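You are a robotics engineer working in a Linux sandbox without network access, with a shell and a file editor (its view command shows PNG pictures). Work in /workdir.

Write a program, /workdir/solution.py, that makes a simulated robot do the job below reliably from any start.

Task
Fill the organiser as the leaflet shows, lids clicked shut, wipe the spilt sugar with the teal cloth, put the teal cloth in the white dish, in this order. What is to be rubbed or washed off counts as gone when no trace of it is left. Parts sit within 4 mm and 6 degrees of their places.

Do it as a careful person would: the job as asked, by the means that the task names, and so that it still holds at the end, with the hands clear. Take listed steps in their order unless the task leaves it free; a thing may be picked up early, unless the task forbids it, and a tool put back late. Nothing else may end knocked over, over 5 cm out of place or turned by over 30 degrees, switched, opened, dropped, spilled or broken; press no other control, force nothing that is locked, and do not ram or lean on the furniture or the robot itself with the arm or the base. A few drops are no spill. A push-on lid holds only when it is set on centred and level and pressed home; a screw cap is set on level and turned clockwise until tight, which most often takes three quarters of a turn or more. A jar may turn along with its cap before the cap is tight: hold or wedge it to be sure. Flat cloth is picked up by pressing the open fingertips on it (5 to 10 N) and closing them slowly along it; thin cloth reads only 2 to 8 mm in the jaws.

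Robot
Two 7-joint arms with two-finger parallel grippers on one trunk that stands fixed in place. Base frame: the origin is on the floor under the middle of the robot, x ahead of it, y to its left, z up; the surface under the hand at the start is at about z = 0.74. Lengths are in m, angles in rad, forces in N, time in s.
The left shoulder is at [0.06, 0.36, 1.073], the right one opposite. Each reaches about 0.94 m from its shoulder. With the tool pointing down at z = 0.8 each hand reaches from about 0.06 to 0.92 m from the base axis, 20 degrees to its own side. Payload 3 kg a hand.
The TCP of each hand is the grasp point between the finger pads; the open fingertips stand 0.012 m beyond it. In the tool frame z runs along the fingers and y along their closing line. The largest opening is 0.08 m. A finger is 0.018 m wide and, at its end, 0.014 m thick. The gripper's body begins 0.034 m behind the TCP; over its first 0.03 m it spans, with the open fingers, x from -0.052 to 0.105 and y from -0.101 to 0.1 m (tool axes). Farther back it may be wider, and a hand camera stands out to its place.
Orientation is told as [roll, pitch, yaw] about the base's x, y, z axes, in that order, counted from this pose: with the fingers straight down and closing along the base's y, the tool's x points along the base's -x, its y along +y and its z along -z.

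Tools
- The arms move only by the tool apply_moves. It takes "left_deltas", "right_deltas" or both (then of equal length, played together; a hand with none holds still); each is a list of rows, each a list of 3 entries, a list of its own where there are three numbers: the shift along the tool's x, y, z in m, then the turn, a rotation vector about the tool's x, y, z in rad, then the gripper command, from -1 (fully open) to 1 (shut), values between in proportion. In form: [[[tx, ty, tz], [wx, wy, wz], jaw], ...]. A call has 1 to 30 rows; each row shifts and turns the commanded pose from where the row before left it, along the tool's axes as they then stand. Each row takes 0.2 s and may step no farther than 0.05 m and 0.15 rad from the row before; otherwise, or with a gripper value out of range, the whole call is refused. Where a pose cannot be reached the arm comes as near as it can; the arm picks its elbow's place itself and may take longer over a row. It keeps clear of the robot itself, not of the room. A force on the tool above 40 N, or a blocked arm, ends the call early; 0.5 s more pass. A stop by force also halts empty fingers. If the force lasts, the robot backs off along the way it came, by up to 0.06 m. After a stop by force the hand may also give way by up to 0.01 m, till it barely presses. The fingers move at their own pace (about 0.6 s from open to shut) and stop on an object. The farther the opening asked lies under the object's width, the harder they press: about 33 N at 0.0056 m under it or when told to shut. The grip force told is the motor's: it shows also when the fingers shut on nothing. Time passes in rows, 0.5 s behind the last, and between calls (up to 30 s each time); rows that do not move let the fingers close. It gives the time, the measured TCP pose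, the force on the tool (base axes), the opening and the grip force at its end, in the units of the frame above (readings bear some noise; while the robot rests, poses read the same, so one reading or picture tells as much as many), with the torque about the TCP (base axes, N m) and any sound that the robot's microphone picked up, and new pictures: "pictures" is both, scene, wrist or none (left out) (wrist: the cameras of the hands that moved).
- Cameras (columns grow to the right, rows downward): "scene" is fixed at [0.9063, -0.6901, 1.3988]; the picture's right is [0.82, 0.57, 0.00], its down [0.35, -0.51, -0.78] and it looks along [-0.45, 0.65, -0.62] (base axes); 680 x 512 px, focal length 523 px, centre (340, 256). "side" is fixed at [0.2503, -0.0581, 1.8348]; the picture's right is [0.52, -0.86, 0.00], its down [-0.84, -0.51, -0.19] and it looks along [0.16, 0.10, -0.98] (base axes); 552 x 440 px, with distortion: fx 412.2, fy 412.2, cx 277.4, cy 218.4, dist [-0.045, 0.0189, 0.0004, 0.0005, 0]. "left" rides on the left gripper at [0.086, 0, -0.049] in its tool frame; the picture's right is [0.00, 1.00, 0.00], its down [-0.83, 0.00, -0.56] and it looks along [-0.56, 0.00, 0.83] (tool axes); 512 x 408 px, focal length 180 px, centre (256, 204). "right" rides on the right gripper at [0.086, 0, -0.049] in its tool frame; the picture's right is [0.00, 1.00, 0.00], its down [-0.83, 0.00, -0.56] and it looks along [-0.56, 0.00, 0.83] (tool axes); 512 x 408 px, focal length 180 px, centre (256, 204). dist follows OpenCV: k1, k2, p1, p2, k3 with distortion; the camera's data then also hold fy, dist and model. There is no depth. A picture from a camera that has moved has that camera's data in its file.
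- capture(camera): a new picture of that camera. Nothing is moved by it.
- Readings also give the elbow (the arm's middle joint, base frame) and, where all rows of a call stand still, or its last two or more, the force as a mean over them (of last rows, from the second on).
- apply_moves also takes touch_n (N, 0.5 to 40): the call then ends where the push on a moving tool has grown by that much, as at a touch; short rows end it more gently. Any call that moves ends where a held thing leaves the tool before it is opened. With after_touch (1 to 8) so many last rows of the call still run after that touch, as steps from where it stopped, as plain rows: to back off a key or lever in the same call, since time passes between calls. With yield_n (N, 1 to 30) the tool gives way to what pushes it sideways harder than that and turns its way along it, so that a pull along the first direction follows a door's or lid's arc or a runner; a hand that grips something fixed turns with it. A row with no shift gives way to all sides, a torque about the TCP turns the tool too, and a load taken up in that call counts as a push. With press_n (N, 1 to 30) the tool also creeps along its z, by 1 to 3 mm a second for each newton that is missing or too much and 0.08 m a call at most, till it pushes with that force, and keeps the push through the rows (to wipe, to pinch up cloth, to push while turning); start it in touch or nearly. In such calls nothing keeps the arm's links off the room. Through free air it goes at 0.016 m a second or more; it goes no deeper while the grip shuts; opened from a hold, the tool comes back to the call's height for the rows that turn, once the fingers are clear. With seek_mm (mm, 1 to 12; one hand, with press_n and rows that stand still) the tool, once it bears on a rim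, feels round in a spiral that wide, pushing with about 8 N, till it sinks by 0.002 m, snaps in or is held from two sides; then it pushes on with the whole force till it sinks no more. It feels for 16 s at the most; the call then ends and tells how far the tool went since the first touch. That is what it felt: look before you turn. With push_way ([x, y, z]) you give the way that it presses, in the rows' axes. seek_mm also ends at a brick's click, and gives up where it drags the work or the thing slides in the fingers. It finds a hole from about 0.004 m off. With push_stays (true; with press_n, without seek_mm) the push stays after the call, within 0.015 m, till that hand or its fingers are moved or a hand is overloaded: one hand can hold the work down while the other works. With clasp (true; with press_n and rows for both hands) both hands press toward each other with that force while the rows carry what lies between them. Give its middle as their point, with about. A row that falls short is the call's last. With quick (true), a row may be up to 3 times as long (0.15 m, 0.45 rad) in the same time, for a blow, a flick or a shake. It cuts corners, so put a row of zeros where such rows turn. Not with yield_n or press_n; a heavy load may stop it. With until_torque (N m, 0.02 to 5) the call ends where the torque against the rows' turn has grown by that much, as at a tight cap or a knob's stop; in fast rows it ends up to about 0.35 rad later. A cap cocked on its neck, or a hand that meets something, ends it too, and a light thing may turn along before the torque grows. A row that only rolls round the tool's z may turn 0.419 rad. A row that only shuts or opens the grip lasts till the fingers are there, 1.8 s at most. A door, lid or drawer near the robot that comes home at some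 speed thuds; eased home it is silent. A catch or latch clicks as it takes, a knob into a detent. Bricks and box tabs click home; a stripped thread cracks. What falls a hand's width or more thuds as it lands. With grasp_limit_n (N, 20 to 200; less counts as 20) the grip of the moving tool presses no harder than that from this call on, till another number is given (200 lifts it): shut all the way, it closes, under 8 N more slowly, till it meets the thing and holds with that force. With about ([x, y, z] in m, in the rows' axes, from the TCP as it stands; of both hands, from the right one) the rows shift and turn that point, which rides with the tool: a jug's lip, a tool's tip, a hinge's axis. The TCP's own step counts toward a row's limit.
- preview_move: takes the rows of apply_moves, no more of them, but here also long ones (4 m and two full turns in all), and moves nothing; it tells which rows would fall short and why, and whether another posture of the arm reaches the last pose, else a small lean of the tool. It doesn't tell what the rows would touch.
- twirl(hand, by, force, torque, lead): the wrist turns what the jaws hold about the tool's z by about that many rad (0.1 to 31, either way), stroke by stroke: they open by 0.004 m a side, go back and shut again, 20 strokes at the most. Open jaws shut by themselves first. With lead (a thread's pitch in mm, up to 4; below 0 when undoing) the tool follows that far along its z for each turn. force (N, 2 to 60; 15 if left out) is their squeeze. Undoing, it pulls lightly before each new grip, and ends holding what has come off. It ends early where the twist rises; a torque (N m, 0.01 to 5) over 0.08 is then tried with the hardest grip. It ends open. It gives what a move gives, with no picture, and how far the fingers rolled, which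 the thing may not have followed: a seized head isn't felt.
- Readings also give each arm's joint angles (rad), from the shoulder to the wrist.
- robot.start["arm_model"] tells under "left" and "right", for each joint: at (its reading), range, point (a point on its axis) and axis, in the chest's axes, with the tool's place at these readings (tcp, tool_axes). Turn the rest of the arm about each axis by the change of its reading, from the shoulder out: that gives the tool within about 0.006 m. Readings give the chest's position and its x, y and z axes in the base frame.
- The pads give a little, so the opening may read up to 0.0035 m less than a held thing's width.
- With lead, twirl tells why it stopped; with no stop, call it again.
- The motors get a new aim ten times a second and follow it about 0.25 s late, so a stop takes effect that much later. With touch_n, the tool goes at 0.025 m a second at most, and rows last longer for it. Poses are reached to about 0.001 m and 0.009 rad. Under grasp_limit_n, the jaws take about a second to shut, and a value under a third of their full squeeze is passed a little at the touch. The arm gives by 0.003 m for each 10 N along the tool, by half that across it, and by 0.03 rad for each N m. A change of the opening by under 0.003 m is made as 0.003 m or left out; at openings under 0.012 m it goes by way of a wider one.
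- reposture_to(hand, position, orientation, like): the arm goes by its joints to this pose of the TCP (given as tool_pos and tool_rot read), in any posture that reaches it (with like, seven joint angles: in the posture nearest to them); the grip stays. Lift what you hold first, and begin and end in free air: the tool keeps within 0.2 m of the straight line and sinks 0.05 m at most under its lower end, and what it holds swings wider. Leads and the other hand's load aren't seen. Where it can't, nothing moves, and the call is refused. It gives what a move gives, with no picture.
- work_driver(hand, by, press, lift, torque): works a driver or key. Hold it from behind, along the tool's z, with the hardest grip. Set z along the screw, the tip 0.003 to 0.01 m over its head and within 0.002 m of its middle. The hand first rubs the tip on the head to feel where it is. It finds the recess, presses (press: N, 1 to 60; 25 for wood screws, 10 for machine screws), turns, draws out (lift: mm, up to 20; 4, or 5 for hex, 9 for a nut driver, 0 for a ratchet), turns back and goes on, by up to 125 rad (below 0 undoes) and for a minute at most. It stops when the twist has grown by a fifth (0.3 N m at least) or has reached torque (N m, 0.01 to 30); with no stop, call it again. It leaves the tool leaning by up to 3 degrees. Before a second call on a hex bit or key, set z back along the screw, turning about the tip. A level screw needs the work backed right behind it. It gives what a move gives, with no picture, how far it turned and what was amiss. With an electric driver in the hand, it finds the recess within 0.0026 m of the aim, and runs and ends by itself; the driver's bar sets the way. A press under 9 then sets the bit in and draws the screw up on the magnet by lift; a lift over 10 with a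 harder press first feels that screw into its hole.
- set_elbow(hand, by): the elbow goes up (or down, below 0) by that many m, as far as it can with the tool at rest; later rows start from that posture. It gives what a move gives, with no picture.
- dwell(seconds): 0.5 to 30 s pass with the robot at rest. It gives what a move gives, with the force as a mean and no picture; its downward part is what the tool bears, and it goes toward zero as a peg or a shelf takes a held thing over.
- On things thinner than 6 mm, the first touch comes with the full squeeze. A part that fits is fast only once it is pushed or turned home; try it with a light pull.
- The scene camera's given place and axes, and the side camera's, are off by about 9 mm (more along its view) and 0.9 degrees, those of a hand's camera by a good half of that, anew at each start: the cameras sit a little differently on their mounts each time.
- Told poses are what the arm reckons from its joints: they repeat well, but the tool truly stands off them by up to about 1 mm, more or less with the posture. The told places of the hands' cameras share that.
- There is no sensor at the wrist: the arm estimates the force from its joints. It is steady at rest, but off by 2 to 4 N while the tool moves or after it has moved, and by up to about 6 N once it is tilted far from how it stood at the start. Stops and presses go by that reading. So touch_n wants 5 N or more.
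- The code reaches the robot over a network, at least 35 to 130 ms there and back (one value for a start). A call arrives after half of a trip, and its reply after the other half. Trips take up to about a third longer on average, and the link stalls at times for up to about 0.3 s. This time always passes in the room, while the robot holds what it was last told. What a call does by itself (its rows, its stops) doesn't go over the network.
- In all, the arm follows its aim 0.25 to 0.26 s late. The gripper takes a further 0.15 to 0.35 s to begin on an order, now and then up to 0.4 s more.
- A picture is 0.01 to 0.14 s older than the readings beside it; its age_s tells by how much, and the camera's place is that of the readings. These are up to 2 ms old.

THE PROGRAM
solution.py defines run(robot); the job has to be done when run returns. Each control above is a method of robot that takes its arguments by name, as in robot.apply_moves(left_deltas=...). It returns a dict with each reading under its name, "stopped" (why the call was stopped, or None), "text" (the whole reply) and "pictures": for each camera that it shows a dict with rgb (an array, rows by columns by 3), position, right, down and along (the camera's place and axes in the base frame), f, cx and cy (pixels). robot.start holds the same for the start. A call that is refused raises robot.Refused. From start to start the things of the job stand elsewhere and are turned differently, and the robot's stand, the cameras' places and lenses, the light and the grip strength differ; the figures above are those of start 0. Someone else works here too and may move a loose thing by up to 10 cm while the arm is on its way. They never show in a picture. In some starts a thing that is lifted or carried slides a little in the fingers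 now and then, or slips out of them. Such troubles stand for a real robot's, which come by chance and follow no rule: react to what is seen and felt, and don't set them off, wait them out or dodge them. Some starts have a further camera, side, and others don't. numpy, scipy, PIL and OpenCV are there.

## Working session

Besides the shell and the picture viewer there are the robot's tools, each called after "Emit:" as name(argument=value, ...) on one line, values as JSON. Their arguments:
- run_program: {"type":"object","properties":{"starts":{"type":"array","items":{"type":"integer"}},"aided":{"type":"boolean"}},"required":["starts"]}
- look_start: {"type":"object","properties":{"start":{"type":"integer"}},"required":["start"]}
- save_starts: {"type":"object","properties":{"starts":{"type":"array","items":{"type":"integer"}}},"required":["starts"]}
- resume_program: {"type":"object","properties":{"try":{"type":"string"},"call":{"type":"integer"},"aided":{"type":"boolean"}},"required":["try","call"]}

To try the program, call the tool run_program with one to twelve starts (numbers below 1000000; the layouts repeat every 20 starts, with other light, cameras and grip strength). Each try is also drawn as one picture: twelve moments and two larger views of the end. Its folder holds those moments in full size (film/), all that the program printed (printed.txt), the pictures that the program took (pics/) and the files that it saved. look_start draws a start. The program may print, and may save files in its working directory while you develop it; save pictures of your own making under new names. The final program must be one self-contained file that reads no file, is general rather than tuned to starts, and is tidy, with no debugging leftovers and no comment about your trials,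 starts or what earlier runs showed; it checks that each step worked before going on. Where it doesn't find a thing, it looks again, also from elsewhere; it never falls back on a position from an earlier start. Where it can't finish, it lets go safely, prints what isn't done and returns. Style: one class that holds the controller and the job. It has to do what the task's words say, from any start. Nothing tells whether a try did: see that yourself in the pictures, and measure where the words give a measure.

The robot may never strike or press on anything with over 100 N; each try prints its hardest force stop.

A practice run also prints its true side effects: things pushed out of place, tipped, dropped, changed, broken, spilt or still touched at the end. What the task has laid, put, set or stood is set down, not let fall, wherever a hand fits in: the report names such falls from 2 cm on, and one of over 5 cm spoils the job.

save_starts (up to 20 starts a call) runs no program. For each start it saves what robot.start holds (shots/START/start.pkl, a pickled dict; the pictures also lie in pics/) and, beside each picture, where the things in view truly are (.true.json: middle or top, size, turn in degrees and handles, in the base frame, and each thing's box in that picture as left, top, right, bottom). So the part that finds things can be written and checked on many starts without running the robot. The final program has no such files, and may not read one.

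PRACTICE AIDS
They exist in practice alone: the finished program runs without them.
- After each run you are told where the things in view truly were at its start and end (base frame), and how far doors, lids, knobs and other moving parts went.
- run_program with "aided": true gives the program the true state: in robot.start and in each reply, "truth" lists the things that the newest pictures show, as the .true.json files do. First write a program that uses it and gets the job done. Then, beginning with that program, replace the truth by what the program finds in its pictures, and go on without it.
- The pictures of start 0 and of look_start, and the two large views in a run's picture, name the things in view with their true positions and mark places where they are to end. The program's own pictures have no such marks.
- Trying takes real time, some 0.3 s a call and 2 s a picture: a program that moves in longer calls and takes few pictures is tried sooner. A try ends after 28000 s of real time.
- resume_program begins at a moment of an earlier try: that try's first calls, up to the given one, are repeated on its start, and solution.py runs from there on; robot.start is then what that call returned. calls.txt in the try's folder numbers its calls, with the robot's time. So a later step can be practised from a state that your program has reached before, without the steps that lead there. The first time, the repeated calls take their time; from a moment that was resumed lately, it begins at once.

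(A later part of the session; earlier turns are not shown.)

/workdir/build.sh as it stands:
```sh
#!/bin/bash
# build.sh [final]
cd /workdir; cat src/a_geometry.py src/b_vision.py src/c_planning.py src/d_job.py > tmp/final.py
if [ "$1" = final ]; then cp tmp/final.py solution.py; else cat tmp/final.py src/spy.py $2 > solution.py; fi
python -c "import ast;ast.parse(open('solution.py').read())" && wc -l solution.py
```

View /workdir/runs/022_start3/film.png

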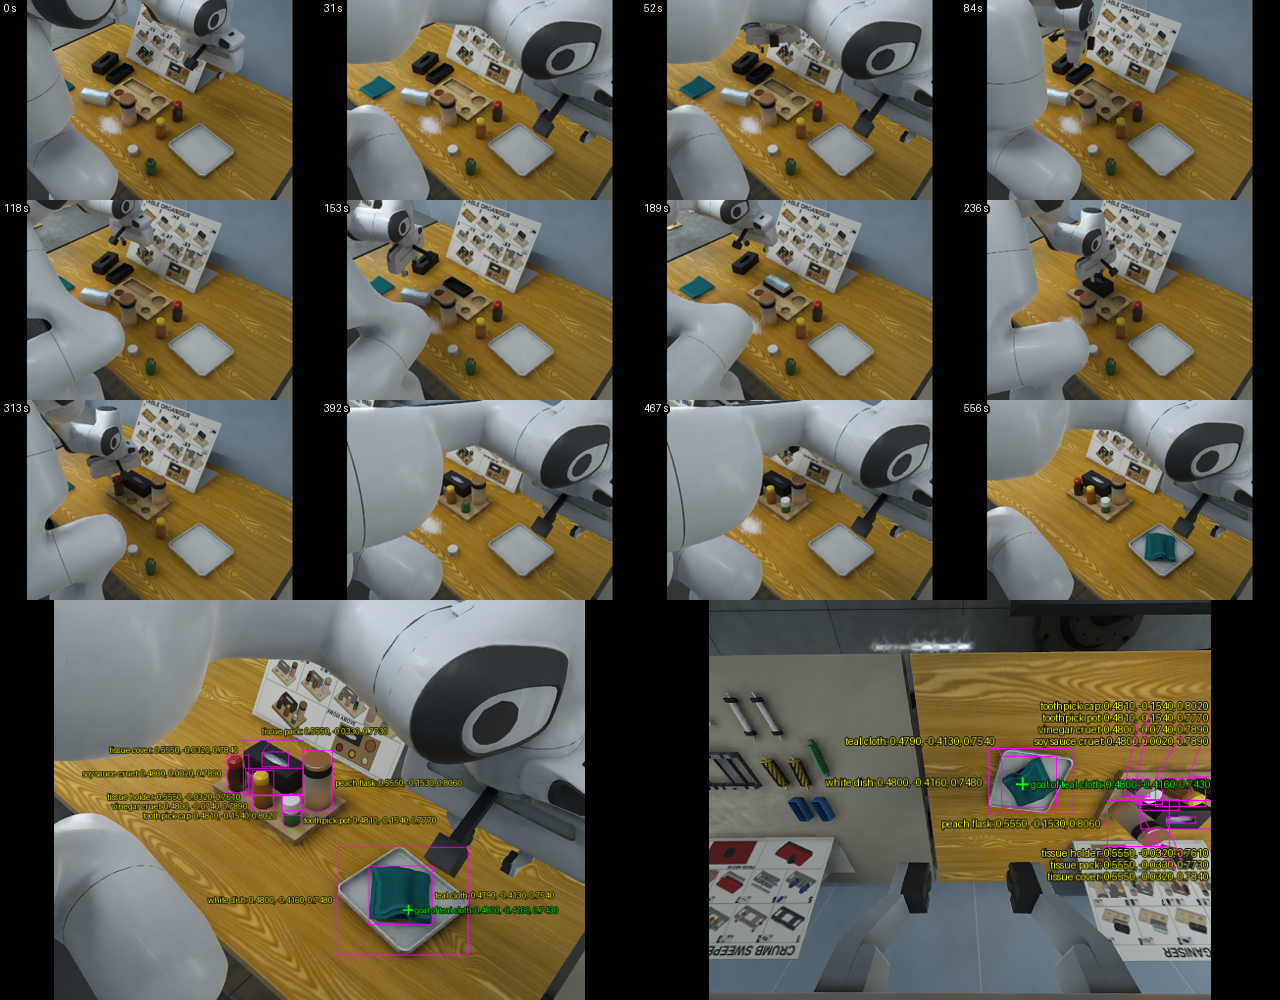

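```bash
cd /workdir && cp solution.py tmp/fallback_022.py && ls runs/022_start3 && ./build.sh
```

```text
calls.txt
film
film.png
pics
printed.txt
solution.py
1673 solution.py
```

```bash
cd /workdir && ls -ld --time-style=full-iso runs/02* | awk '{print $6,$7,$9}' && ls -l --time-style=full-iso runs/021*/solution.py runs/021*/film.png | awk '{print $7,$9}'; du -sh runs; df -h /workdir | tail -1; python an.py 021_start32 | cut -c1-200 | head -70
```

```text
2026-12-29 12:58:47.078100587 runs/020_start0
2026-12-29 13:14:50.766135809 runs/021_start1
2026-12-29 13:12:49.286131369 runs/021_start10
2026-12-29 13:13:01.810131827 runs/021_start23
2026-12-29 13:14:06.982134209 runs/021_start24
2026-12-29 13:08:27.850121814 runs/021_start32
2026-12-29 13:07:47.346120334 runs/021_start6
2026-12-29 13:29:19.082167546 runs/022_start3
00:00:00.000000000 runs/021_start1/film.png
13:00:04.703556902 runs/021_start1/solution.py
00:00:00.000000000 runs/021_start10/film.png
13:00:05.328775865 runs/021_start10/solution.py
00:00:00.000000000 runs/021_start23/film.png
13:00:25.361528981 runs/021_start23/solution.py
00:00:00.000000000 runs/021_start24/film.png
13:00:05.138441066 runs/021_start24/solution.py
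00:00:00.000000000 runs/021_start32/film.png
13:00:04.898137901 runs/021_start32/solution.py
00:00:00.000000000 runs/021_start6/film.png
13:00:25.537207880 runs/021_start6/solution.py
1.4G	runs
/dev/vda        252G  2.9G   79G   4% /
== 021_start32 Stopped: the cover would not click shut. Not done: fit the cover, fit the flask, fit the soy, fit the vinegar, fit the pot, fit the cap, wipe up the s
   pack | < measure_hold . None err[0.4 -1.5 -2.2][-0.9] tilt 1/0 HOLD CHANGED[0.3 0.1 2.3]
   cover | #86  left=18 t 183.9 [656.0 67.1 849.5] [0.2 1.0 -90.1] F [0.9 0.5 1.2] w 0.0329 q3 -0.31 STOP ['stopped in row 18 (left hand): the held thing left the tool; the commanded pose is now the m
   cover | < set_down  FAIL 
   cover | > locate cover
   cover | MOVED cover [0.659, 0.105, 0.862] [0.659, 0.11, 0.864] 82
   cover | MOVED cover [0.66, 0.11, 0.864] [0.654, 0.105, 0.863] 86
   cover | MOVED cover [0.654, 0.105, 0.863] [0.651, 0.101, 0.861] 90
   cover | found cover 0.16 next 0.15 [684.8 101.5 786.7]
   cover | < recognise cover True err[33.8 0.5 -74.3][43.1] tilt 9/90
   cover | < approach  FAIL 
   cover | > locate cover
   cover | found cover 0.13 next 0.11 [686.0 96.3 787.2]
   cover | < recognise cover FAIL err[33.8 0.5 -74.3][43.1] tilt 9/90
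   cover | found cover 0.16 next 0.10 [647.9 112.2 829.8]
   cover | < recognise cover True err[-3.1 11.2 -31.2][69.0] tilt 92/90
   cover | found cover 0.17 next 0.15 [691.4 118.6 811.5]
   cover | < recognise cover True err[40.4 17.6 -49.5][-81.2] tilt 90/90
   cover | < approach  FAIL 
   cover | > locate cover
   cover | found cover 0.13 next 0.13 [627.5 68.6 779.8]
   cover | < recognise cover True err[-23.5 -32.4 -81.2][-78.3] tilt 0/90
   cover | #148  left=4 t 336.1 [652.0 110.1 896.4] [-0.1 -17.7 -119.2] F [-0.3 -0.6 -0.5] w 0.0798 q3 0.82 STOP ['stopped in row 2 (left hand): the force on the tool passed its limit at 40 N (the rea
   cover | < approach  FAIL 
   cover | > locate cover
   cover | found cover 0.49 next 0.19 [448.7 98.9 761.8]
   cover | < recognise cover True err[-202.3 -1.1 -99.2][80.5] tilt 0/90
   cover | MOVED cover [0.651, 0.1, 0.861] [0.448, 0.098, 0.762] 180
   cover | #169  press_n=10 seek_mm=4 push_way=3 left=3 t 390.8 [652.4 68.9 817.3] [0.0 -8.9 -91.5] F [1.6 -0.3 0.3] w 0.0591 q3 0.41 STOP ['the left tool went since the first touch: [-0.0019, 0.0002,
   cover | < measure_hold . None err[1.9 -0.6 -10.2][1.3] tilt 0/180
   cover | #174  press_n=10 seek_mm=4 push_way=3 left=3 t 402.3 [653.0 69.9 807.5] [-0.5 -8.2 -92.7] F [0.5 -1.0 1.7] w 0.0591 q3 0.41 STOP ['the left tool went since the first touch: [-0.0005, 0.0008
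   cover | < measure_hold . None err[1.3 -2.9 -32.4][1.9] tilt 7/179 HOLD CHANGED[0.2 -0.1 12.2]
   cover | #179  press_n=10 seek_mm=4 push_way=3 left=3 t 414.0 [654.7 68.3 805.3] [0.0 -3.6 -92.4] F [1.3 -0.1 0.8] w 0.0591 q3 0.35 STOP ['the left tool went since the first touch: [0.0004, 0.0006, 
   cover | MOVED cover [0.653, 0.068, 0.817] [0.658, 0.069, 0.817] 179
   cover | #187  left=4 t 422.4 [657.7 67.2 832.7] [0.8 -0.1 -89.8] F [0.9 1.0 -0.4] w 0.0237 q3 0.34 STOP ['stopped in row 4 (left hand): the force on the tool passed its limit at 40 N (the readings 
   cover | #191  left=3 t 430.8 [655.7 67.9 828.5] [0.3 -0.1 -89.5] F [2.0 1.3 3.1] w 0.0207 q3 0.33 STOP ['stopped in row 3 (left hand): the force on the tool passed its limit at 40 N (the readings a
   cover | #194  touch_n=40 left=29 t 438.5 [657.1 66.5 825.6] [0.1 -0.2 -89.9] F [2.6 0.2 3.7] w 0.0175 q3 0.34 STOP ['stopped in row 17 (left hand): the force on the tool passed its limit at 43 N (t
   cover | #195  left=2 t 439.2 [657.3 66.5 825.6] [-0.1 -0.2 -89.9] F [1.2 0.3 -0.4] w 0.017 q3 0.34 STOP ['stopped in row 1 (left hand): the force on the tool passed its limit at 40 N (the readings 
   cover | #196  touch_n=40 left=11 t 440.6 [656.6 67.5 823.9] [0.0 -0.1 -89.9] F [2.9 -0.1 1.7] w 0.0154 q3 0.33 STOP ['stopped in row 4 (left hand): the force on the tool passed its limit at 44 N (t
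   cover | MOVED cover [0.657, 0.07, 0.815] [0.657, 0.07, 0.866] 180
   cover | MOVED cover [0.657, 0.07, 0.866] [0.338, 0.58, 1.093] 180
```

Emit:
run_program(starts=[2,5,7,8,9,11,13,14,15,16,17,19], aided=true)

```text
start 2: the program did not end by itself; ended at 94 s after 40 calls; force stops 0; side effects: none; picture: runs/023_start2/film.png
truly, at the start (base frame, m): tissue holder middle [0.64, 0.115, 0.755], turned 34.0 degrees; tissue pack middle [0.371, 0.12, 0.763], turned 153.0 degrees; peach flask middle [0.344, -0.2, 0.8], turned -155.0 degrees; soy sauce cruet middle [0.457, 0.003, 0.783], turned 124.0 degrees; vinegar cruet middle [0.491, 0.1, 0.783], turned -107.0 degrees; toothpick pot middle [0.341, -0.409, 0.77], turned -1.0 degrees; tissue cover middle [0.656, 0.284, 0.762], turned 81.0 degrees; toothpick cap middle [0.685, -0.112, 0.752], turned -82.0 degrees; teal cloth middle [0.378, 0.241, 0.745], its own corners [[0.324, 0.293, 0.741], [0.321, 0.287, 0.744], [0.321, 0.286, 0.746], [0.329, 0.291, 0.749]], 28% lying open; spilt sugar middle [0.395, -0.1, 0.74], turned 90.0 degrees; white dish top [0.522, -0.409, 0.743], turned 136.0 degrees; white dish middle [0.522, -0.409, 0.748], turned -44.0 degrees; leaflet middle [0.851, -0.134, 0.873], turned -94.0 degrees
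truly, at the end (base frame, m): tissue holder middle [0.64, 0.115, 0.755], turned 34.0 degrees; tissue pack middle [0.371, 0.12, 0.763], turned 153.0 degrees; peach flask middle [0.344, -0.2, 0.8], turned -155.0 degrees; soy sauce cruet middle [0.457, 0.003, 0.783], turned 124.0 degrees; vinegar cruet middle [0.491, 0.1, 0.783], turned -107.0 degrees; toothpick pot middle [0.341, -0.409, 0.77], turned -1.0 degrees; tissue cover middle [0.656, 0.284, 0.762], turned 81.0 degrees; toothpick cap middle [0.685, -0.112, 0.752], turned -82.0 degrees; teal cloth middle [0.378, 0.241, 0.745], its own corners [[0.324, 0.293, 0.741], [0.321, 0.287, 0.744], [0.321, 0.286, 0.746], [0.329, 0.291, 0.749]], 28% lying open; spilt sugar middle [0.395, -0.1, 0.74], turned 90.0 degrees; white dish top [0.522, -0.409, 0.743], turned 136.0 degrees; leaflet middle [0.851, -0.134, 0.873], turned -94.0 degrees; white dish middle [0.522, -0.409, 0.748], turned -44.0 degrees

start 5: the program ran to its end; ended at 558 s after 298 calls; force stops 0; side effects: none; picture: runs/023_start5/film.png
truly, at the start (base frame, m): tissue holder middle [0.828, 0.364, 0.755], turned -167.0 degrees; tissue pack middle [0.63, 0.187, 0.763], turned -105.0 degrees; peach flask middle [0.773, 0.214, 0.8], turned -60.0 degrees; soy sauce cruet middle [0.482, -0.012, 0.783], turned 171.0 degrees; vinegar cruet middle [0.524, -0.111, 0.783], turned -88.0 degrees; toothpick pot middle [0.732, -0.37, 0.77], turned 47.0 degrees; tissue cover middle [0.463, 0.114, 0.762], turned 90.0 degrees; toothpick cap middle [0.452, -0.17, 0.752], turned -152.0 degrees; teal cloth middle [0.528, 0.341, 0.745], its own corners [[0.474, 0.393, 0.741], [0.471, 0.387, 0.744], [0.471, 0.386, 0.746], [0.479,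 0.391, 0.749]], 28% lying open; spilt sugar middle [0.545, 0.0, 0.74], turned 90.0 degrees; white dish top [0.669, -0.199, 0.743], turned -98.0 degrees; white dish middle [0.669, -0.199, 0.748], turned 82.0 degrees
truly, at the end (base frame, m): tissue holder middle [0.755, 0.068, 0.761], turned -90.0 degrees; tissue pack middle [0.754, 0.068, 0.773], turned -91.0 degrees; peach flask middle [0.754, -0.053, 0.806], turned -60.0 degrees; soy sauce cruet middle [0.68, 0.103, 0.789], turned 171.0 degrees; vinegar cruet middle [0.68, 0.024, 0.789], turned -88.0 degrees; toothpick pot middle [0.681, -0.053, 0.777], turned 48.0 degrees; tissue cover middle [0.755, 0.068, 0.784], turned 90.0 degrees; toothpick cap middle [0.681, -0.053, 0.802], turned 178.0 degrees; teal cloth middle [0.681, -0.215, 0.761], its own corners [[0.681, -0.201, 0.749], [0.684, -0.156, 0.745], [0.676, -0.154, 0.747], [0.682, -0.155, 0.747]], 19% lying open; spilt sugar middle [0.545, 0.0, 0.74], turned 90.0 degrees; white dish top [0.679, -0.208, 0.743], turned -100.0 degrees

start 7: the program ran to its end; ended at 533 s after 270 calls; force stops 0; side effects: none; picture: runs/023_start7/film.png
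truly, at the start (base frame, m): tissue holder middle [0.741, 0.189, 0.755], turned -73.0 degrees; tissue pack middle [0.475, 0.114, 0.763], turned 113.0 degrees; peach flask middle [0.55, -0.016, 0.8], turned 125.0 degrees; soy sauce cruet middle [0.459, -0.067, 0.783], turned 76.0 degrees; vinegar cruet middle [0.454, -0.17, 0.783], turned 115.0 degrees; toothpick pot middle [0.487, -0.335, 0.77], turned 22.0 degrees; tissue cover middle [0.619, 0.18, 0.762], turned -113.0 degrees; toothpick cap middle [0.445, 0.004, 0.752], turned -28.0 degrees; teal cloth middle [0.478, 0.291, 0.745], its own corners [[0.424, 0.343, 0.741], [0.421, 0.337, 0.744], [0.421, 0.336, 0.746], [0.429, 0.341, 0.749]], 28% lying open; spilt sugar middle [0.495, -0.05, 0.74], turned 90.0 degrees; white dish top [0.648, -0.296, 0.743], turned -89.0 degrees; white dish middle [0.648, -0.296, 0.748], turned 91.0 degrees
truly, at the end (base frame, m): tissue holder middle [0.704, 0.019, 0.761], turned -90.0 degrees; tissue pack middle [0.704, 0.019, 0.773], turned 90.0 degrees; peach flask middle [0.705, -0.102, 0.806], turned 125.0 degrees; soy sauce cruet middle [0.63, 0.054, 0.789], turned 76.0 degrees; vinegar cruet middle [0.631, -0.024, 0.789], turned 115.0 degrees; toothpick pot middle [0.631, -0.102, 0.777], turned -7.0 degrees; tissue cover middle [0.704, 0.019, 0.784], turned -90.0 degrees; toothpick cap middle [0.631, -0.102, 0.802], turned 2.0 degrees; teal cloth middle [0.642, -0.299, 0.764], its own corners [[0.588, -0.309, 0.745], [0.589, -0.313, 0.748], [0.587, -0.316, 0.751], [0.59, -0.307, 0.753]], 17% lying open; spilt sugar middle [0.495, -0.05, 0.74], turned 90.0 degrees; white dish top [0.648, -0.296, 0.743], turned -89.0 degrees

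start 8: the program ran to its end; ended at 501 s after 255 calls; force stops 0; side effects: none; picture: runs/023_start8/film.png
truly, at the start (base frame, m): tissue holder middle [0.701, 0.21, 0.755], turned 34.0 degrees; tissue pack middle [0.438, 0.121, 0.763], turned 105.0 degrees; peach flask middle [0.355, -0.231, 0.8], turned 113.0 degrees; soy sauce cruet middle [0.429, -0.009, 0.783], turned 26.0 degrees; vinegar cruet middle [0.349, 0.036, 0.783], turned 153.0 degrees; toothpick pot middle [0.351, -0.079, 0.77], turned -152.0 degrees; tissue cover middle [0.549, 0.29, 0.762], turned -97.0 degrees; toothpick cap middle [0.505, -0.331, 0.752], turned 131.0 degrees; teal cloth middle [0.378, 0.291, 0.745], its own corners [[0.324, 0.343, 0.741], [0.322, 0.337, 0.744], [0.321, 0.335, 0.746], [0.329, 0.341, 0.749]], 28% lying open; spilt sugar middle [0.395, -0.05, 0.74], turned 90.0 degrees; white dish top [0.631, -0.247, 0.743], turned 90.0 degrees; white dish middle [0.631, -0.247, 0.748], turned -90.0 degrees; leaflet middle [0.84, -0.087, 0.873], turned -92.0 degrees
truly, at the end (base frame, m): tissue holder middle [0.605, 0.018, 0.761], turned 90.0 degrees; tissue pack middle [0.605, 0.018, 0.773], turned 89.0 degrees; peach flask middle [0.604, -0.104, 0.806], turned 113.0 degrees; soy sauce cruet middle [0.531, 0.053, 0.789], turned 26.0 degrees; vinegar cruet middle [0.53, -0.024, 0.789], turned 158.0 degrees; toothpick pot middle [0.531, -0.104, 0.777], turned 177.0 degrees; tissue cover middle [0.605, 0.018, 0.784], turned -90.0 degrees; toothpick cap middle [0.531, -0.104, 0.802], turned -129.0 degrees; teal cloth middle [0.629, -0.247, 0.754], its own corners [[0.579, -0.297, 0.746], [0.587, -0.299, 0.748], [0.589, -0.3, 0.75], [0.587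, -0.294, 0.752]], 25% lying open; spilt sugar middle [0.395, -0.05, 0.74], turned 90.0 degrees; white dish top [0.631, -0.247, 0.743], turned 90.0 degrees

start 9: the program ran to its end; ended at 554 s after 275 calls; force stops 0; side effects: none; picture: runs/023_start9/film.png
truly, at the start (base frame, m): tissue holder middle [0.732, 0.207, 0.755], turned -133.0 degrees; tissue pack middle [0.465, 0.015, 0.763], turned 128.0 degrees; peach flask middle [0.529, -0.129, 0.8], turned -145.0 degrees; soy sauce cruet middle [0.562, -0.039, 0.783], turned -123.0 degrees; vinegar cruet middle [0.525, -0.415, 0.783], turned -44.0 degrees; toothpick pot middle [0.509, -0.312, 0.77], turned -90.0 degrees; tissue cover middle [0.606, 0.231, 0.762], turned -88.0 degrees; toothpick cap middle [0.427, -0.222, 0.752], turned -36.0 degrees; teal cloth middle [0.478, 0.291, 0.745], its own corners [[0.424, 0.343, 0.741], [0.422, 0.337, 0.744], [0.421, 0.335, 0.746], [0.429, 0.341, 0.749]], 28% lying open; spilt sugar middle [0.495, -0.05, 0.74], turned 90.0 degrees; white dish top [0.697, -0.312, 0.743], turned -148.0 degrees; white dish middle [0.697, -0.312, 0.748], turned 32.0 degrees; leaflet middle [0.932, 0.078, 0.873], turned -91.0 degrees
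truly, at the end (base frame, m): tissue holder middle [0.705, 0.018, 0.761], turned -90.0 degrees; tissue pack middle [0.705, 0.018, 0.773], turned 91.0 degrees; peach flask middle [0.705, -0.102, 0.806], turned -145.0 degrees; soy sauce cruet middle [0.63, 0.054, 0.789], turned -123.0 degrees; vinegar cruet middle [0.63, -0.025, 0.789], turned -13.0 degrees; toothpick pot middle [0.631, -0.103, 0.777], turned -100.0 degrees; tissue cover middle [0.705, 0.018, 0.784], turned -90.0 degrees; toothpick cap middle [0.631, -0.103, 0.802], turned 14.0 degrees; teal cloth middle [0.691, -0.308, 0.76], its own corners [[0.623, -0.276, 0.745], [0.638, -0.313, 0.746], [0.634, -0.314, 0.75], [0.634, -0.305, 0.753]], 24% lying open; spilt sugar middle [0.495, -0.05, 0.74], turned 90.0 degrees; white dish top [0.697, -0.312, 0.743], turned -148.0 degrees

start 11: the program ran to its end; ended at 560 s after 276 calls; force stops 0; side effects: none; picture: runs/023_start11/film.png
truly, at the start (base frame, m): tissue holder middle [0.731, 0.144, 0.755], turned 47.0 degrees; tissue pack middle [0.462, 0.072, 0.763], turned 108.0 degrees; peach flask middle [0.536, -0.177, 0.8], turned -124.0 degrees; soy sauce cruet middle [0.568, -0.001, 0.783], turned 53.0 degrees; vinegar cruet middle [0.632, -0.231, 0.783], turned -63.0 degrees; toothpick pot middle [0.482, -0.327, 0.77], turned 79.0 degrees; tissue cover middle [0.681, 0.339, 0.762], turned -69.0 degrees; toothpick cap middle [0.41, -0.2, 0.752], turned -45.0 degrees; teal cloth middle [0.478, 0.241, 0.745], its own corners [[0.424, 0.293, 0.741], [0.421, 0.287, 0.744], [0.421, 0.286, 0.746], [0.429, 0.291, 0.749]], 28% lying open; spilt sugar middle [0.495, -0.1, 0.74], turned 90.0 degrees; white dish top [0.663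, -0.461, 0.743], turned 98.0 degrees; white dish middle [0.663, -0.461, 0.748], turned -82.0 degrees
truly, at the end (base frame, m): tissue holder middle [0.705, -0.032, 0.761], turned 90.0 degrees; tissue pack middle [0.705, -0.031, 0.773], turned 90.0 degrees; peach flask middle [0.706, -0.152, 0.806], turned -124.0 degrees; soy sauce cruet middle [0.63, 0.003, 0.789], turned 53.0 degrees; vinegar cruet middle [0.629, -0.075, 0.789], turned -63.0 degrees; toothpick pot middle [0.63, -0.154, 0.777], turned 59.0 degrees; tissue cover middle [0.705, -0.032, 0.784], turned -90.0 degrees; toothpick cap middle [0.63, -0.154, 0.803], turned 5.0 degrees; teal cloth middle [0.66, -0.462, 0.763], its own corners [[0.615, -0.488, 0.745], [0.615, -0.493, 0.746], [0.602, -0.486, 0.755], [0.602, -0.477, 0.756]], 18% lying open; spilt sugar middle [0.495, -0.1, 0.74], turned 90.0 degrees

start 13: the program ran to its end; ended at 325 s after 212 calls; force stops 0; side effects: none; picture: runs/023_start13/film.png
truly, at the start (base frame, m): tissue holder middle [0.654, 0.168, 0.755], turned -107.0 degrees; tissue pack middle [0.615, 0.019, 0.763], turned -95.0 degrees; peach flask middle [0.464, -0.128, 0.8], turned -168.0 degrees; soy sauce cruet middle [0.52, -0.303, 0.783], turned -135.0 degrees; vinegar cruet middle [0.536, -0.034, 0.783], turned -143.0 degrees; toothpick pot middle [0.562, -0.448, 0.77], turned 0.0 degrees; tissue cover middle [0.523, 0.128, 0.762], turned 1.0 degrees; toothpick cap middle [0.714, -0.184, 0.752], turned -156.0 degrees; teal cloth middle [0.528, 0.291, 0.745], its own corners [[0.474, 0.343, 0.741], [0.471, 0.337, 0.744], [0.471, 0.336, 0.746], [0.479, 0.341, 0.749]], 28% lying open; spilt sugar middle [0.545, -0.05, 0.74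], turned 90.0 degrees; white dish top [0.716, -0.381, 0.743], turned 68.0 degrees; white dish middle [0.716, -0.381, 0.748], turned -112.0 degrees
truly, at the end (base frame, m): tissue holder middle [0.755, 0.019, 0.761], turned -90.0 degrees; tissue pack middle [0.756, 0.019, 0.773], turned -90.0 degrees; peach flask middle [0.754, -0.103, 0.806], turned -168.0 degrees; soy sauce cruet middle [0.679, 0.053, 0.789], turned -135.0 degrees; vinegar cruet middle [0.681, -0.024, 0.789], turned -143.0 degrees; toothpick pot middle [0.68, -0.103, 0.777], turned 0.0 degrees; tissue cover middle [0.755, 0.019, 0.784], turned -90.0 degrees; toothpick cap middle [0.714, -0.184, 0.752], turned -156.0 degrees; teal cloth middle [0.528, 0.291, 0.745], its own corners [[0.474, 0.343, 0.741], [0.471, 0.337, 0.744], [0.471, 0.336, 0.746], [0.479, 0.341, 0.749]], 28% lying open; spilt sugar middle [0.545, -0.05, 0.74], turned 90.0 degrees; white dish top [0.716, -0.381, 0.743], turned 68.0 degrees
Stopped: the cap can't be taken where it lies. Not done: fit the cap, wipe up the sugar, put the cloth in the dish.

start 14: the program ran to its end; ended at 274 s after 136 calls; force stops 0; side effects: none; picture: runs/023_start14/film.png
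truly, at the start (base frame, m): tissue holder middle [0.693, 0.265, 0.755], turned 5.0 degrees; tissue pack middle [0.573, 0.189, 0.763], turned 81.0 degrees; peach flask middle [0.463, -0.137, 0.8], turned 103.0 degrees; soy sauce cruet middle [0.719, -0.22, 0.783], turned -29.0 degrees; vinegar cruet middle [0.506, 0.012, 0.783], turned 114.0 degrees; toothpick pot middle [0.398, -0.444, 0.77], turned -126.0 degrees; tissue cover middle [0.69, 0.133, 0.762], turned 39.0 degrees; toothpick cap middle [0.434, -0.297, 0.752], turned 129.0 degrees; teal cloth middle [0.428, 0.241, 0.745], its own corners [[0.374, 0.293, 0.741], [0.371, 0.287, 0.744], [0.371, 0.286, 0.746], [0.379, 0.291, 0.749]], 28% lying open; spilt sugar middle [0.445, -0.1, 0.74], turned 90.0 degrees; white dish top [0.569, -0.46, 0.743], turned 112.0 degrees; white dish middle [0.569, -0.46, 0.748], turned -68.0 degrees; leaflet middle [0.893, -0.084, 0.873], turned -86.0 degrees
truly, at the end (base frame, m): tissue holder middle [0.655, -0.032, 0.761], turned -90.0 degrees; tissue pack middle [0.655, -0.031, 0.773], turned 91.0 degrees; peach flask middle [0.655, -0.152, 0.806], turned 104.0 degrees; soy sauce cruet middle [0.693, -0.27, 0.76], turned -28.0 degrees; vinegar cruet middle [0.506, 0.012, 0.783], turned 114.0 degrees; toothpick pot middle [0.398, -0.444, 0.77], turned -126.0 degrees; tissue cover middle [0.655, -0.032, 0.784], turned 90.0 degrees; toothpick cap middle [0.434, -0.297, 0.752], turned 129.0 degrees; teal cloth middle [0.428, 0.241, 0.745], its own corners [[0.374, 0.293, 0.741], [0.371, 0.287, 0.744], [0.371, 0.286, 0.746], [0.379, 0.291, 0.749]], 28% lying open; spilt sugar middle [0.445, -0.1, 0.74], turned 90.0 degrees; white dish top [0.569, -0.46, 0.743], turned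 112.0 degrees; white dish middle [0.569, -0.46, 0.748], turned -68.0 degrees
Stopped: the soy can't be taken where it lies. Not done: fit the soy, fit the vinegar, fit the pot, fit the cap, wipe up the sugar, put the cloth in the dish.

start 15: the program ran to its end; ended at 534 s after 281 calls; force stops 0; side effects: none; picture: runs/023_start15/film.png
truly, at the start (base frame, m): tissue holder middle [0.811, 0.26, 0.755], turned 86.0 degrees; tissue pack middle [0.498, 0.177, 0.763], turned 127.0 degrees; peach flask middle [0.527, -0.193, 0.8], turned -157.0 degrees; soy sauce cruet middle [0.612, -0.039, 0.783], turned 22.0 degrees; vinegar cruet middle [0.443, -0.13, 0.783], turned -37.0 degrees; toothpick pot middle [0.556, 0.037, 0.77], turned 43.0 degrees; tissue cover middle [0.62, 0.246, 0.762], turned -113.0 degrees; toothpick cap middle [0.502, -0.276, 0.752], turned 43.0 degrees; teal cloth middle [0.528, 0.391, 0.745], its own corners [[0.474, 0.443, 0.741], [0.472, 0.437, 0.744], [0.471, 0.435, 0.746], [0.479, 0.441, 0.749]], 28% lying open; spilt sugar middle [0.545, 0.05, 0.74], turned 90.0 degrees; white dish top [0.735, -0.281, 0.743], turned 106.0 degrees; white dish middle [0.735, -0.281, 0.748], turned -74.0 degrees
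truly, at the end (base frame, m): tissue holder middle [0.755, 0.119, 0.761], turned 90.0 degrees; tissue pack middle [0.754, 0.12, 0.773], turned 90.0 degrees; peach flask middle [0.755, -0.004, 0.806], turned -127.0 degrees; soy sauce cruet middle [0.68, 0.152, 0.789], turned 22.0 degrees; vinegar cruet middle [0.681, 0.074, 0.789], turned -37.0 degrees; toothpick pot middle [0.68, -0.004, 0.777], turned 21.0 degrees; tissue cover middle [0.755, 0.119, 0.784], turned -90.0 degrees; toothpick cap middle [0.68, -0.004, 0.802], turned 92.0 degrees; teal cloth middle [0.74, -0.296, 0.761], its own corners [[0.681, -0.318, 0.745], [0.685, -0.321, 0.747], [0.686, -0.324, 0.749], [0.687, -0.315, 0.752]], 18% lying open; spilt sugar middle [0.545, 0.05, 0.74], turned 90.0 degrees; white dish top [0.735, -0.281, 0.743], turned 106.0 degrees

start 16: the program ran to its end; ended at 560 s after 286 calls; force stops 0; side effects: none; picture: runs/023_start16/film.png
truly, at the start (base frame, m): tissue holder middle [0.74, 0.212, 0.755], turned 128.0 degrees; tissue pack middle [0.468, 0.125, 0.763], turned -128.0 degrees; peach flask middle [0.43, -0.052, 0.8], turned 62.0 degrees; soy sauce cruet middle [0.439, -0.214, 0.783], turned -28.0 degrees; vinegar cruet middle [0.383, -0.133, 0.783], turned -157.0 degrees; toothpick pot middle [0.537, -0.26, 0.77], turned -169.0 degrees; tissue cover middle [0.583, 0.282, 0.762], turned 14.0 degrees; toothpick cap middle [0.587, -0.173, 0.752], turned -23.0 degrees; teal cloth middle [0.428, 0.291, 0.745], its own corners [[0.374, 0.343, 0.741], [0.371, 0.337, 0.744], [0.371, 0.336, 0.746], [0.379, 0.341, 0.749]], 28% lying open; spilt sugar middle [0.445, -0.05, 0.74], turned 90.0 degrees; white dish top [0.712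, -0.374, 0.743], turned 112.0 degrees; white dish middle [0.712, -0.374, 0.748], turned -68.0 degrees
truly, at the end (base frame, m): tissue holder middle [0.655, 0.019, 0.761], turned 90.0 degrees; tissue pack middle [0.655, 0.019, 0.773], turned -90.0 degrees; peach flask middle [0.654, -0.103, 0.806], turned 62.0 degrees; soy sauce cruet middle [0.58, 0.052, 0.789], turned -28.0 degrees; vinegar cruet middle [0.58, -0.025, 0.789], turned -169.0 degrees; toothpick pot middle [0.58, -0.102, 0.777], turned -142.0 degrees; tissue cover middle [0.655, 0.019, 0.784], turned 90.0 degrees; toothpick cap middle [0.58, -0.103, 0.803], turned -84.0 degrees; teal cloth middle [0.701, -0.373, 0.766], its own corners [[0.652, -0.368, 0.745], [0.647, -0.37, 0.75], [0.643, -0.363, 0.755], [0.647, -0.358, 0.757]], 15% lying open; spilt sugar middle [0.445, -0.05, 0.74], turned 90.0 degrees; white dish top [0.712, -0.374, 0.743], turned 112.0 degrees

start 17: the program ran to its end; ended at 449 s after 242 calls; force stops 0; side effects: none; picture: runs/023_start17/film.png
truly, at the start (base frame, m): tissue holder middle [0.741, 0.302, 0.755], turned -142.0 degrees; tissue pack middle [0.533, 0.252, 0.763], turned 179.0 degrees; peach flask middle [0.381, 0.214, 0.8], turned -67.0 degrees; soy sauce cruet middle [0.496, -0.027, 0.783], turned 41.0 degrees; vinegar cruet middle [0.436, -0.177, 0.783], turned -143.0 degrees; toothpick pot middle [0.515, -0.157, 0.77], turned -170.0 degrees; tissue cover middle [0.555, 0.368, 0.762], turned -105.0 degrees; toothpick cap middle [0.626, -0.116, 0.752], turned 92.0 degrees; teal cloth middle [0.428, 0.391, 0.745], its own corners [[0.374, 0.443, 0.741], [0.371, 0.437, 0.744], [0.371, 0.436, 0.746], [0.379, 0.441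, 0.749]], 28% lying open; spilt sugar middle [0.445, 0.05, 0.74], turned 90.0 degrees; white dish top [0.529, -0.335, 0.743], turned -81.0 degrees; leaflet middle [0.821, -0.023, 0.873], turned -91.0 degrees; white dish middle [0.529, -0.335, 0.748], turned 99.0 degrees
truly, at the end (base frame, m): tissue holder middle [0.654, 0.118, 0.761], turned -90.0 degrees; tissue pack middle [0.653, 0.119, 0.773], turned -90.0 degrees; peach flask middle [0.654, -0.003, 0.806], turned -68.0 degrees; soy sauce cruet middle [0.581, 0.153, 0.789], turned 41.0 degrees; vinegar cruet middle [0.579, 0.075, 0.789], turned -143.0 degrees; toothpick pot middle [0.581, -0.003, 0.777], turned -173.0 degrees; tissue cover middle [0.654, 0.118, 0.784], turned -90.0 degrees; toothpick cap middle [0.581, -0.003, 0.802], turned 82.0 degrees; teal cloth middle [0.533, -0.342, 0.755], its own corners [[0.528, -0.273, 0.746], [0.516, -0.279, 0.748], [0.515, -0.278, 0.75], [0.522, -0.28, 0.752]], 25% lying open; spilt sugar middle [0.445, 0.05, 0.74], turned 90.0 degrees; white dish top [0.529, -0.335, 0.743], turned -81.0 degrees; brush comb middle [0.51, -0.765, 0.751], turned -90.0 degrees; wheel axle middle [0.42, -0.83, 0.749], turned -87.0 degrees

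start 19: the program ran to its end; ended at 509 s after 259 calls; force stops 0; side effects: none; picture: runs/023_start19/film.png
truly, at the start (base frame, m): tissue holder middle [0.623, 0.222, 0.755], turned 101.0 degrees; tissue pack middle [0.401, 0.047, 0.763], turned -18.0 degrees; peach flask middle [0.371, -0.125, 0.8], turned -163.0 degrees; soy sauce cruet middle [0.494, -0.238, 0.783], turned 71.0 degrees; vinegar cruet middle [0.38, -0.03, 0.783], turned 94.0 degrees; toothpick pot middle [0.38, -0.364, 0.77], turned 18.0 degrees; tissue cover middle [0.53, 0.239, 0.762], turned -90.0 degrees; toothpick cap middle [0.451, -0.062, 0.752], turned -155.0 degrees; teal cloth middle [0.378, 0.291, 0.745], its own corners [[0.324, 0.343, 0.741], [0.322, 0.337, 0.744], [0.321, 0.335, 0.746], [0.329, 0.341, 0.749]], 28% lying open; spilt sugar middle [0.395, -0.05, 0.74], turned 90.0 degrees; white dish top [0.573, -0.388, 0.743], turned 85.0 degrees; white dish middle [0.573, -0.388, 0.748], turned -95.0 degrees; leaflet middle [0.826, -0.085, 0.873], turned -78.0 degrees
truly, at the end (base frame, m): tissue holder middle [0.605, 0.018, 0.761], turned 90.0 degrees; tissue pack middle [0.605, 0.019, 0.773], turned -90.0 degrees; peach flask middle [0.604, -0.103, 0.806], turned -163.0 degrees; soy sauce cruet middle [0.53, 0.053, 0.789], turned 72.0 degrees; vinegar cruet middle [0.53, -0.025, 0.789], turned 94.0 degrees; toothpick pot middle [0.53, -0.103, 0.777], turned -71.0 degrees; tissue cover middle [0.605, 0.018, 0.784], turned -90.0 degrees; toothpick cap middle [0.53, -0.103, 0.802], turned -155.0 degrees; teal cloth middle [0.571, -0.39, 0.755], its own corners [[0.501, -0.382, 0.746], [0.505, -0.391, 0.748], [0.506, -0.393, 0.75], [0.509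, -0.386, 0.752]], 25% lying open; spilt sugar middle [0.395, -0.05, 0.74], turned 90.0 degrees; white dish top [0.573, -0.388, 0.743], turned 85.0 degrees
```

```bash
cd /workdir && python an.py 023 | cut -c1-190
```

```text
== 023_start11 
   pack | < measure_hold . None err[0.3 -1.0 -3.6][-0.8] tilt 2/0 HOLD CHANGED[0.3 0.0 2.7]
   pack | < fit_part  None RESULT err[0.1 -2.1 -1.5][0.0]
   vinegar | < measure_hold . None err[0.4 1.9 -0.7] tilt 4/0 HOLD CHANGED[-3.4 -0.0 1.0]
   vinegar | #153  press_n=10 seek_mm=4 push_way=3 right=3 t 316.6 [628.7 -68.2 834.4] [0.0 3.3 91.3] F [1.3 0.6 9.6] w 0.0284 q3 0.49  ['the right tool went since the first touch: [-0.0017,
   vinegar | < measure_hold . None err[0.2 1.8 -1.3] tilt 7/9 HOLD CHANGED[3.4 0.4 -1.2]
   vinegar | #158  press_n=10 seek_mm=4 push_way=3 right=3 t 328.4 [629.4 -74.3 824.1] [-0.1 -4.1 90.3] F [-1.8 0.2 2.7] w 0.0282 q3 0.53 STOP ['the right tool went since the first touch: [-
== 023_start13 Stopped: the cap can't be taken where it lies. Not done: fit the cap, wipe up the sugar, put the cloth in the dish.
   cap | #210  right=30 t 318.9 [523.5 -323.8 974.8] [-0.1 -20.0 16.3] F [0.0 -0.3 -0.3] w 0.0456 q3 1.03  ['right hand out of reach, approached as far as the arm can: row 16 (row 16: joint 
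   previews refused 40
== 023_start14 Stopped: the soy can't be taken where it lies. Not done: fit the soy, fit the vinegar, fit the pot, fit the cap, wipe up the sugar, put the cloth in t
   pack | < measure_hold . None err[-0.8 -1.7 -3.0][-0.4] tilt 1/0 HOLD CHANGED[0.3 0.0 2.3]
   soy | #128  right=20 t 248.6 [731.2 -190.2 858.5] [0.3 -9.1 119.9] F [-0.9 -0.6 -0.8] w 0.0 q3 0.55 STOP ['stopped in row 4 (right hand): the held thing left the tool; the commanded pose 
   soy | < set_down  FAIL 
   soy | > locate soy
   soy | found soy 0.27 next 0.07 [693.4 -270.5 760.0]
   soy | < recognise soy True err[0.4 -0.5 0.0] tilt 90/90
== 023_start15 
   holder | #54  left=12 t 125.1 [799.8 227.6 808.4] [-0.1 0.2 -93.0] F [0.6 2.8 0.8] w 0.0406 q3 -0.24 STOP ['stopped in row 4 (left hand): the held thing left the tool; the commanded pose 
   holder | < set_down  FAIL 
   holder | > locate holder
   holder | found holder 0.50 next 0.25 [809.4 263.0 754.8]
   holder | < recognise holder True err[0.4 0.0 -0.2][0.1]
   pack | < fit_part  None RESULT err[0.8 -2.3 -1.5][-0.1]
   cover | < fit_part  None RESULT err[-0.2 -2.3 -0.2][-0.1]
== 023_start16 
   holder | < fit_part  None RESULT err[-2.1 -0.2 -0.2][0.1]
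   pack | < fit_part  None RESULT err[-2.1 -0.2 -1.5][0.1]
   cover | < fit_part  None RESULT err[-2.1 -0.2 -0.2][0.1]
   vinegar | #141  left=15 t 253.8 [418.7 -115.0 839.6] [0.0 0.0 -89.8] F [1.8 -0.1 -0.6] w 0.0 q3 -0.04 STOP ['stopped in row 5 (left hand): the held thing left the tool; the commanded pose
   vinegar | < set_down  FAIL 
   vinegar | > locate vinegar
   vinegar | found vinegar 0.28 next 0.09 [432.6 -111.2 760.0]
   vinegar | < recognise vinegar True err[-0.4 -0.2 0.0] tilt 90/90
== 023_start17 
   pack | < measure_hold . None err[0.4 0.9 -1.1][-0.3] tilt 3/2 HOLD CHANGED[-0.8 0.3 2.4]
   pot | < measure_hold . None err[0.2 -0.0 -0.9] HOLD CHANGED[-2.2 -0.1 3.9]
== 023_start19 
   pot | MOVED pot [0.38, -0.364, 0.77] [0.379, -0.301, 0.771] 0
   pot | < approach  FAIL 
   pot | > locate pot
   pot | found pot 0.40 next 0.32 [379.0 -300.9 770.5]
   pot | < recognise pot True err[-0.0 0.1 -0.5]
   cap | #200  right=28 t 371.6 [512.2 -296.1 961.5] [-0.3 -17.8 6.9] F [0.6 1.5 1.0] w 0.0469 q3 0.67  ['right hand out of reach, approached as far as the arm can: row 11 (row 11: joint 5, 
   previews refused 1
== 023_start2 
== 023_start5 
   cloth | MOVED dish [0.669, -0.199, 0.748] [0.679, -0.208, 0.748] 0
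   cloth | > locate dish
   cloth | found dish 0.02 next 0.02 [779.2 -229.5 748.0]
   cloth | < recognise dish FAIL err[-8.6 8.8 0.0][2.0]
   cloth | #252  left=18 t 477.4 [484.6 -206.5 1064.3] [0.1 29.8 0.0] F [-2.0 0.1 0.8] w 0.0108 q3 0.38  ['left hand out of reach, approached as far as the arm can: row 12 (row 12: the arm i
   cloth | #254  left=13 t 479.1 [485.4 -206.9 1064.4] [0.0 29.7 0.1] F [-2.1 0.6 0.0] w 0.0108 q3 0.38  ['left hand out of reach, approached as far as the arm can: row 3 (row 3: the arm is 
   cloth | #256  left=10 t 480.2 [484.2 -205.7 1069.0] [0.0 29.7 0.1] F [-2.4 0.2 -0.8] w 0.0108 q3 0.39  ['left hand out of reach, approached as far as the arm can: row 1 (row 1: the arm is
   cloth | found dish 0.30 next 0.08 [680.7 -208.1 748.0]
   cloth | < recognise dish True err[1.7 -0.1 0.0][0.2]
   cloth | found dish 0.09 next 0.06 [699.6 -216.2 748.0]
   cloth | < recognise dish FAIL err[1.7 -0.1 0.0][0.2]
   cloth | #274  left=20 t 515.5 [482.9 -193.6 1065.1] [0.0 29.4 -7.4] F [-1.6 -1.0 0.4] w 0.0101 q3 0.38  ['left hand out of reach, approached as far as the arm can: row 12 (row 12: the arm
   cloth | #276  left=14 t 516.9 [482.4 -193.3 1065.2] [0.1 29.4 -7.3] F [-1.8 -0.8 0.1] w 0.0101 q3 0.39  ['left hand out of reach, approached as far as the arm can: row 3 (row 3: the arm i
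   cloth | #278  left=10 t 518.0 [481.7 -193.0 1069.7] [0.1 29.3 -7.3] F [-2.3 -1.1 1.1] w 0.0101 q3 0.39  ['left hand out of reach, approached as far as the arm can: row 1 (row 1: the arm i
   cloth | found dish 0.25 next 0.06 [680.9 -208.2 748.0]
   cloth | < recognise dish True err[1.9 -0.2 0.0][0.3]
   cloth | found dish 0.32 next 0.04 [680.2 -207.7 748.0]
   cloth | < recognise dish True err[1.2 0.3 0.0][0.2]
   cloth | < dish_is_under  FAIL 
== 023_start7 
   pack | < measure_hold . None err[0.6 -0.6 -1.4][0.1] HOLD CHANGED[0.0 -0.1 1.6]
== 023_start8 
   soy | < measure_hold . None err[-0.2 -2.1 -1.5] tilt 3/0 HOLD CHANGED[-3.4 0.1 1.4]
   soy | #129  press_n=10 seek_mm=4 push_way=3 left=3 t 249.1 [529.6 53.5 836.0] [-0.3 3.3 -78.9] F [0.6 -0.8 6.4] w 0.0276 q3 0.03  ['the left tool went since the first touch: [0.0002, 0.00
   soy | < measure_hold . None err[-0.9 0.3 -0.9] tilt 2/2 HOLD CHANGED[1.8 0.3 -1.5]
   vinegar | < measure_hold . None err[-0.2 -2.8 -1.2] tilt 3/0 HOLD CHANGED[-3.8 0.0 1.4]
   vinegar | #150  press_n=10 seek_mm=4 push_way=3 left=3 t 293.7 [528.9 -25.2 835.5] [-0.1 3.4 -90.6] F [1.7 -2.1 6.9] w 0.0282 q3 0.12  ['the left tool went since the first touch: [-0.0002
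   vinegar | < measure_hold . None err[-0.1 -0.5 -1.0] tilt 6/7 HOLD CHANGED[4.1 -0.4 -1.2]
   cloth | #233  grasp_limit_n=200 press_n=8 right=15 t 455.1 [379.8 292.4 759.6] [0.6 -0.1 3.7] F [0.8 -0.4 0.9] w 0.0201 q3 0.04 STOP ['stopped in row 9 (right hand): the held thing left t
== 023_start9 
   pack | < measure_hold . None err[-0.9 -1.0 -2.6][-0.3] tilt 1/0 HOLD CHANGED[0.4 -0.1 2.7]
   vinegar | < measure_hold . None err[-0.3 2.3 -0.9] tilt 3/0 HOLD CHANGED[-2.6 -0.4 0.7]
   vinegar | #152  press_n=10 seek_mm=4 push_way=3 right=3 t 306.1 [632.1 -29.0 825.4] [0.2 2.1 90.6] F [1.0 -0.9 -3.3] w 0.0277 q3 0.46 STOP ['the right tool went since the first touch: [0.
   cap | #173  right=30 t 338.4 [525.9 -275.6 948.4] [0.0 -17.3 19.0] F [0.4 1.1 -2.2] w 0.0459 q3 0.72  ['right hand out of reach, approached as far as the arm can: row 13 (row 13: joint 5,
```

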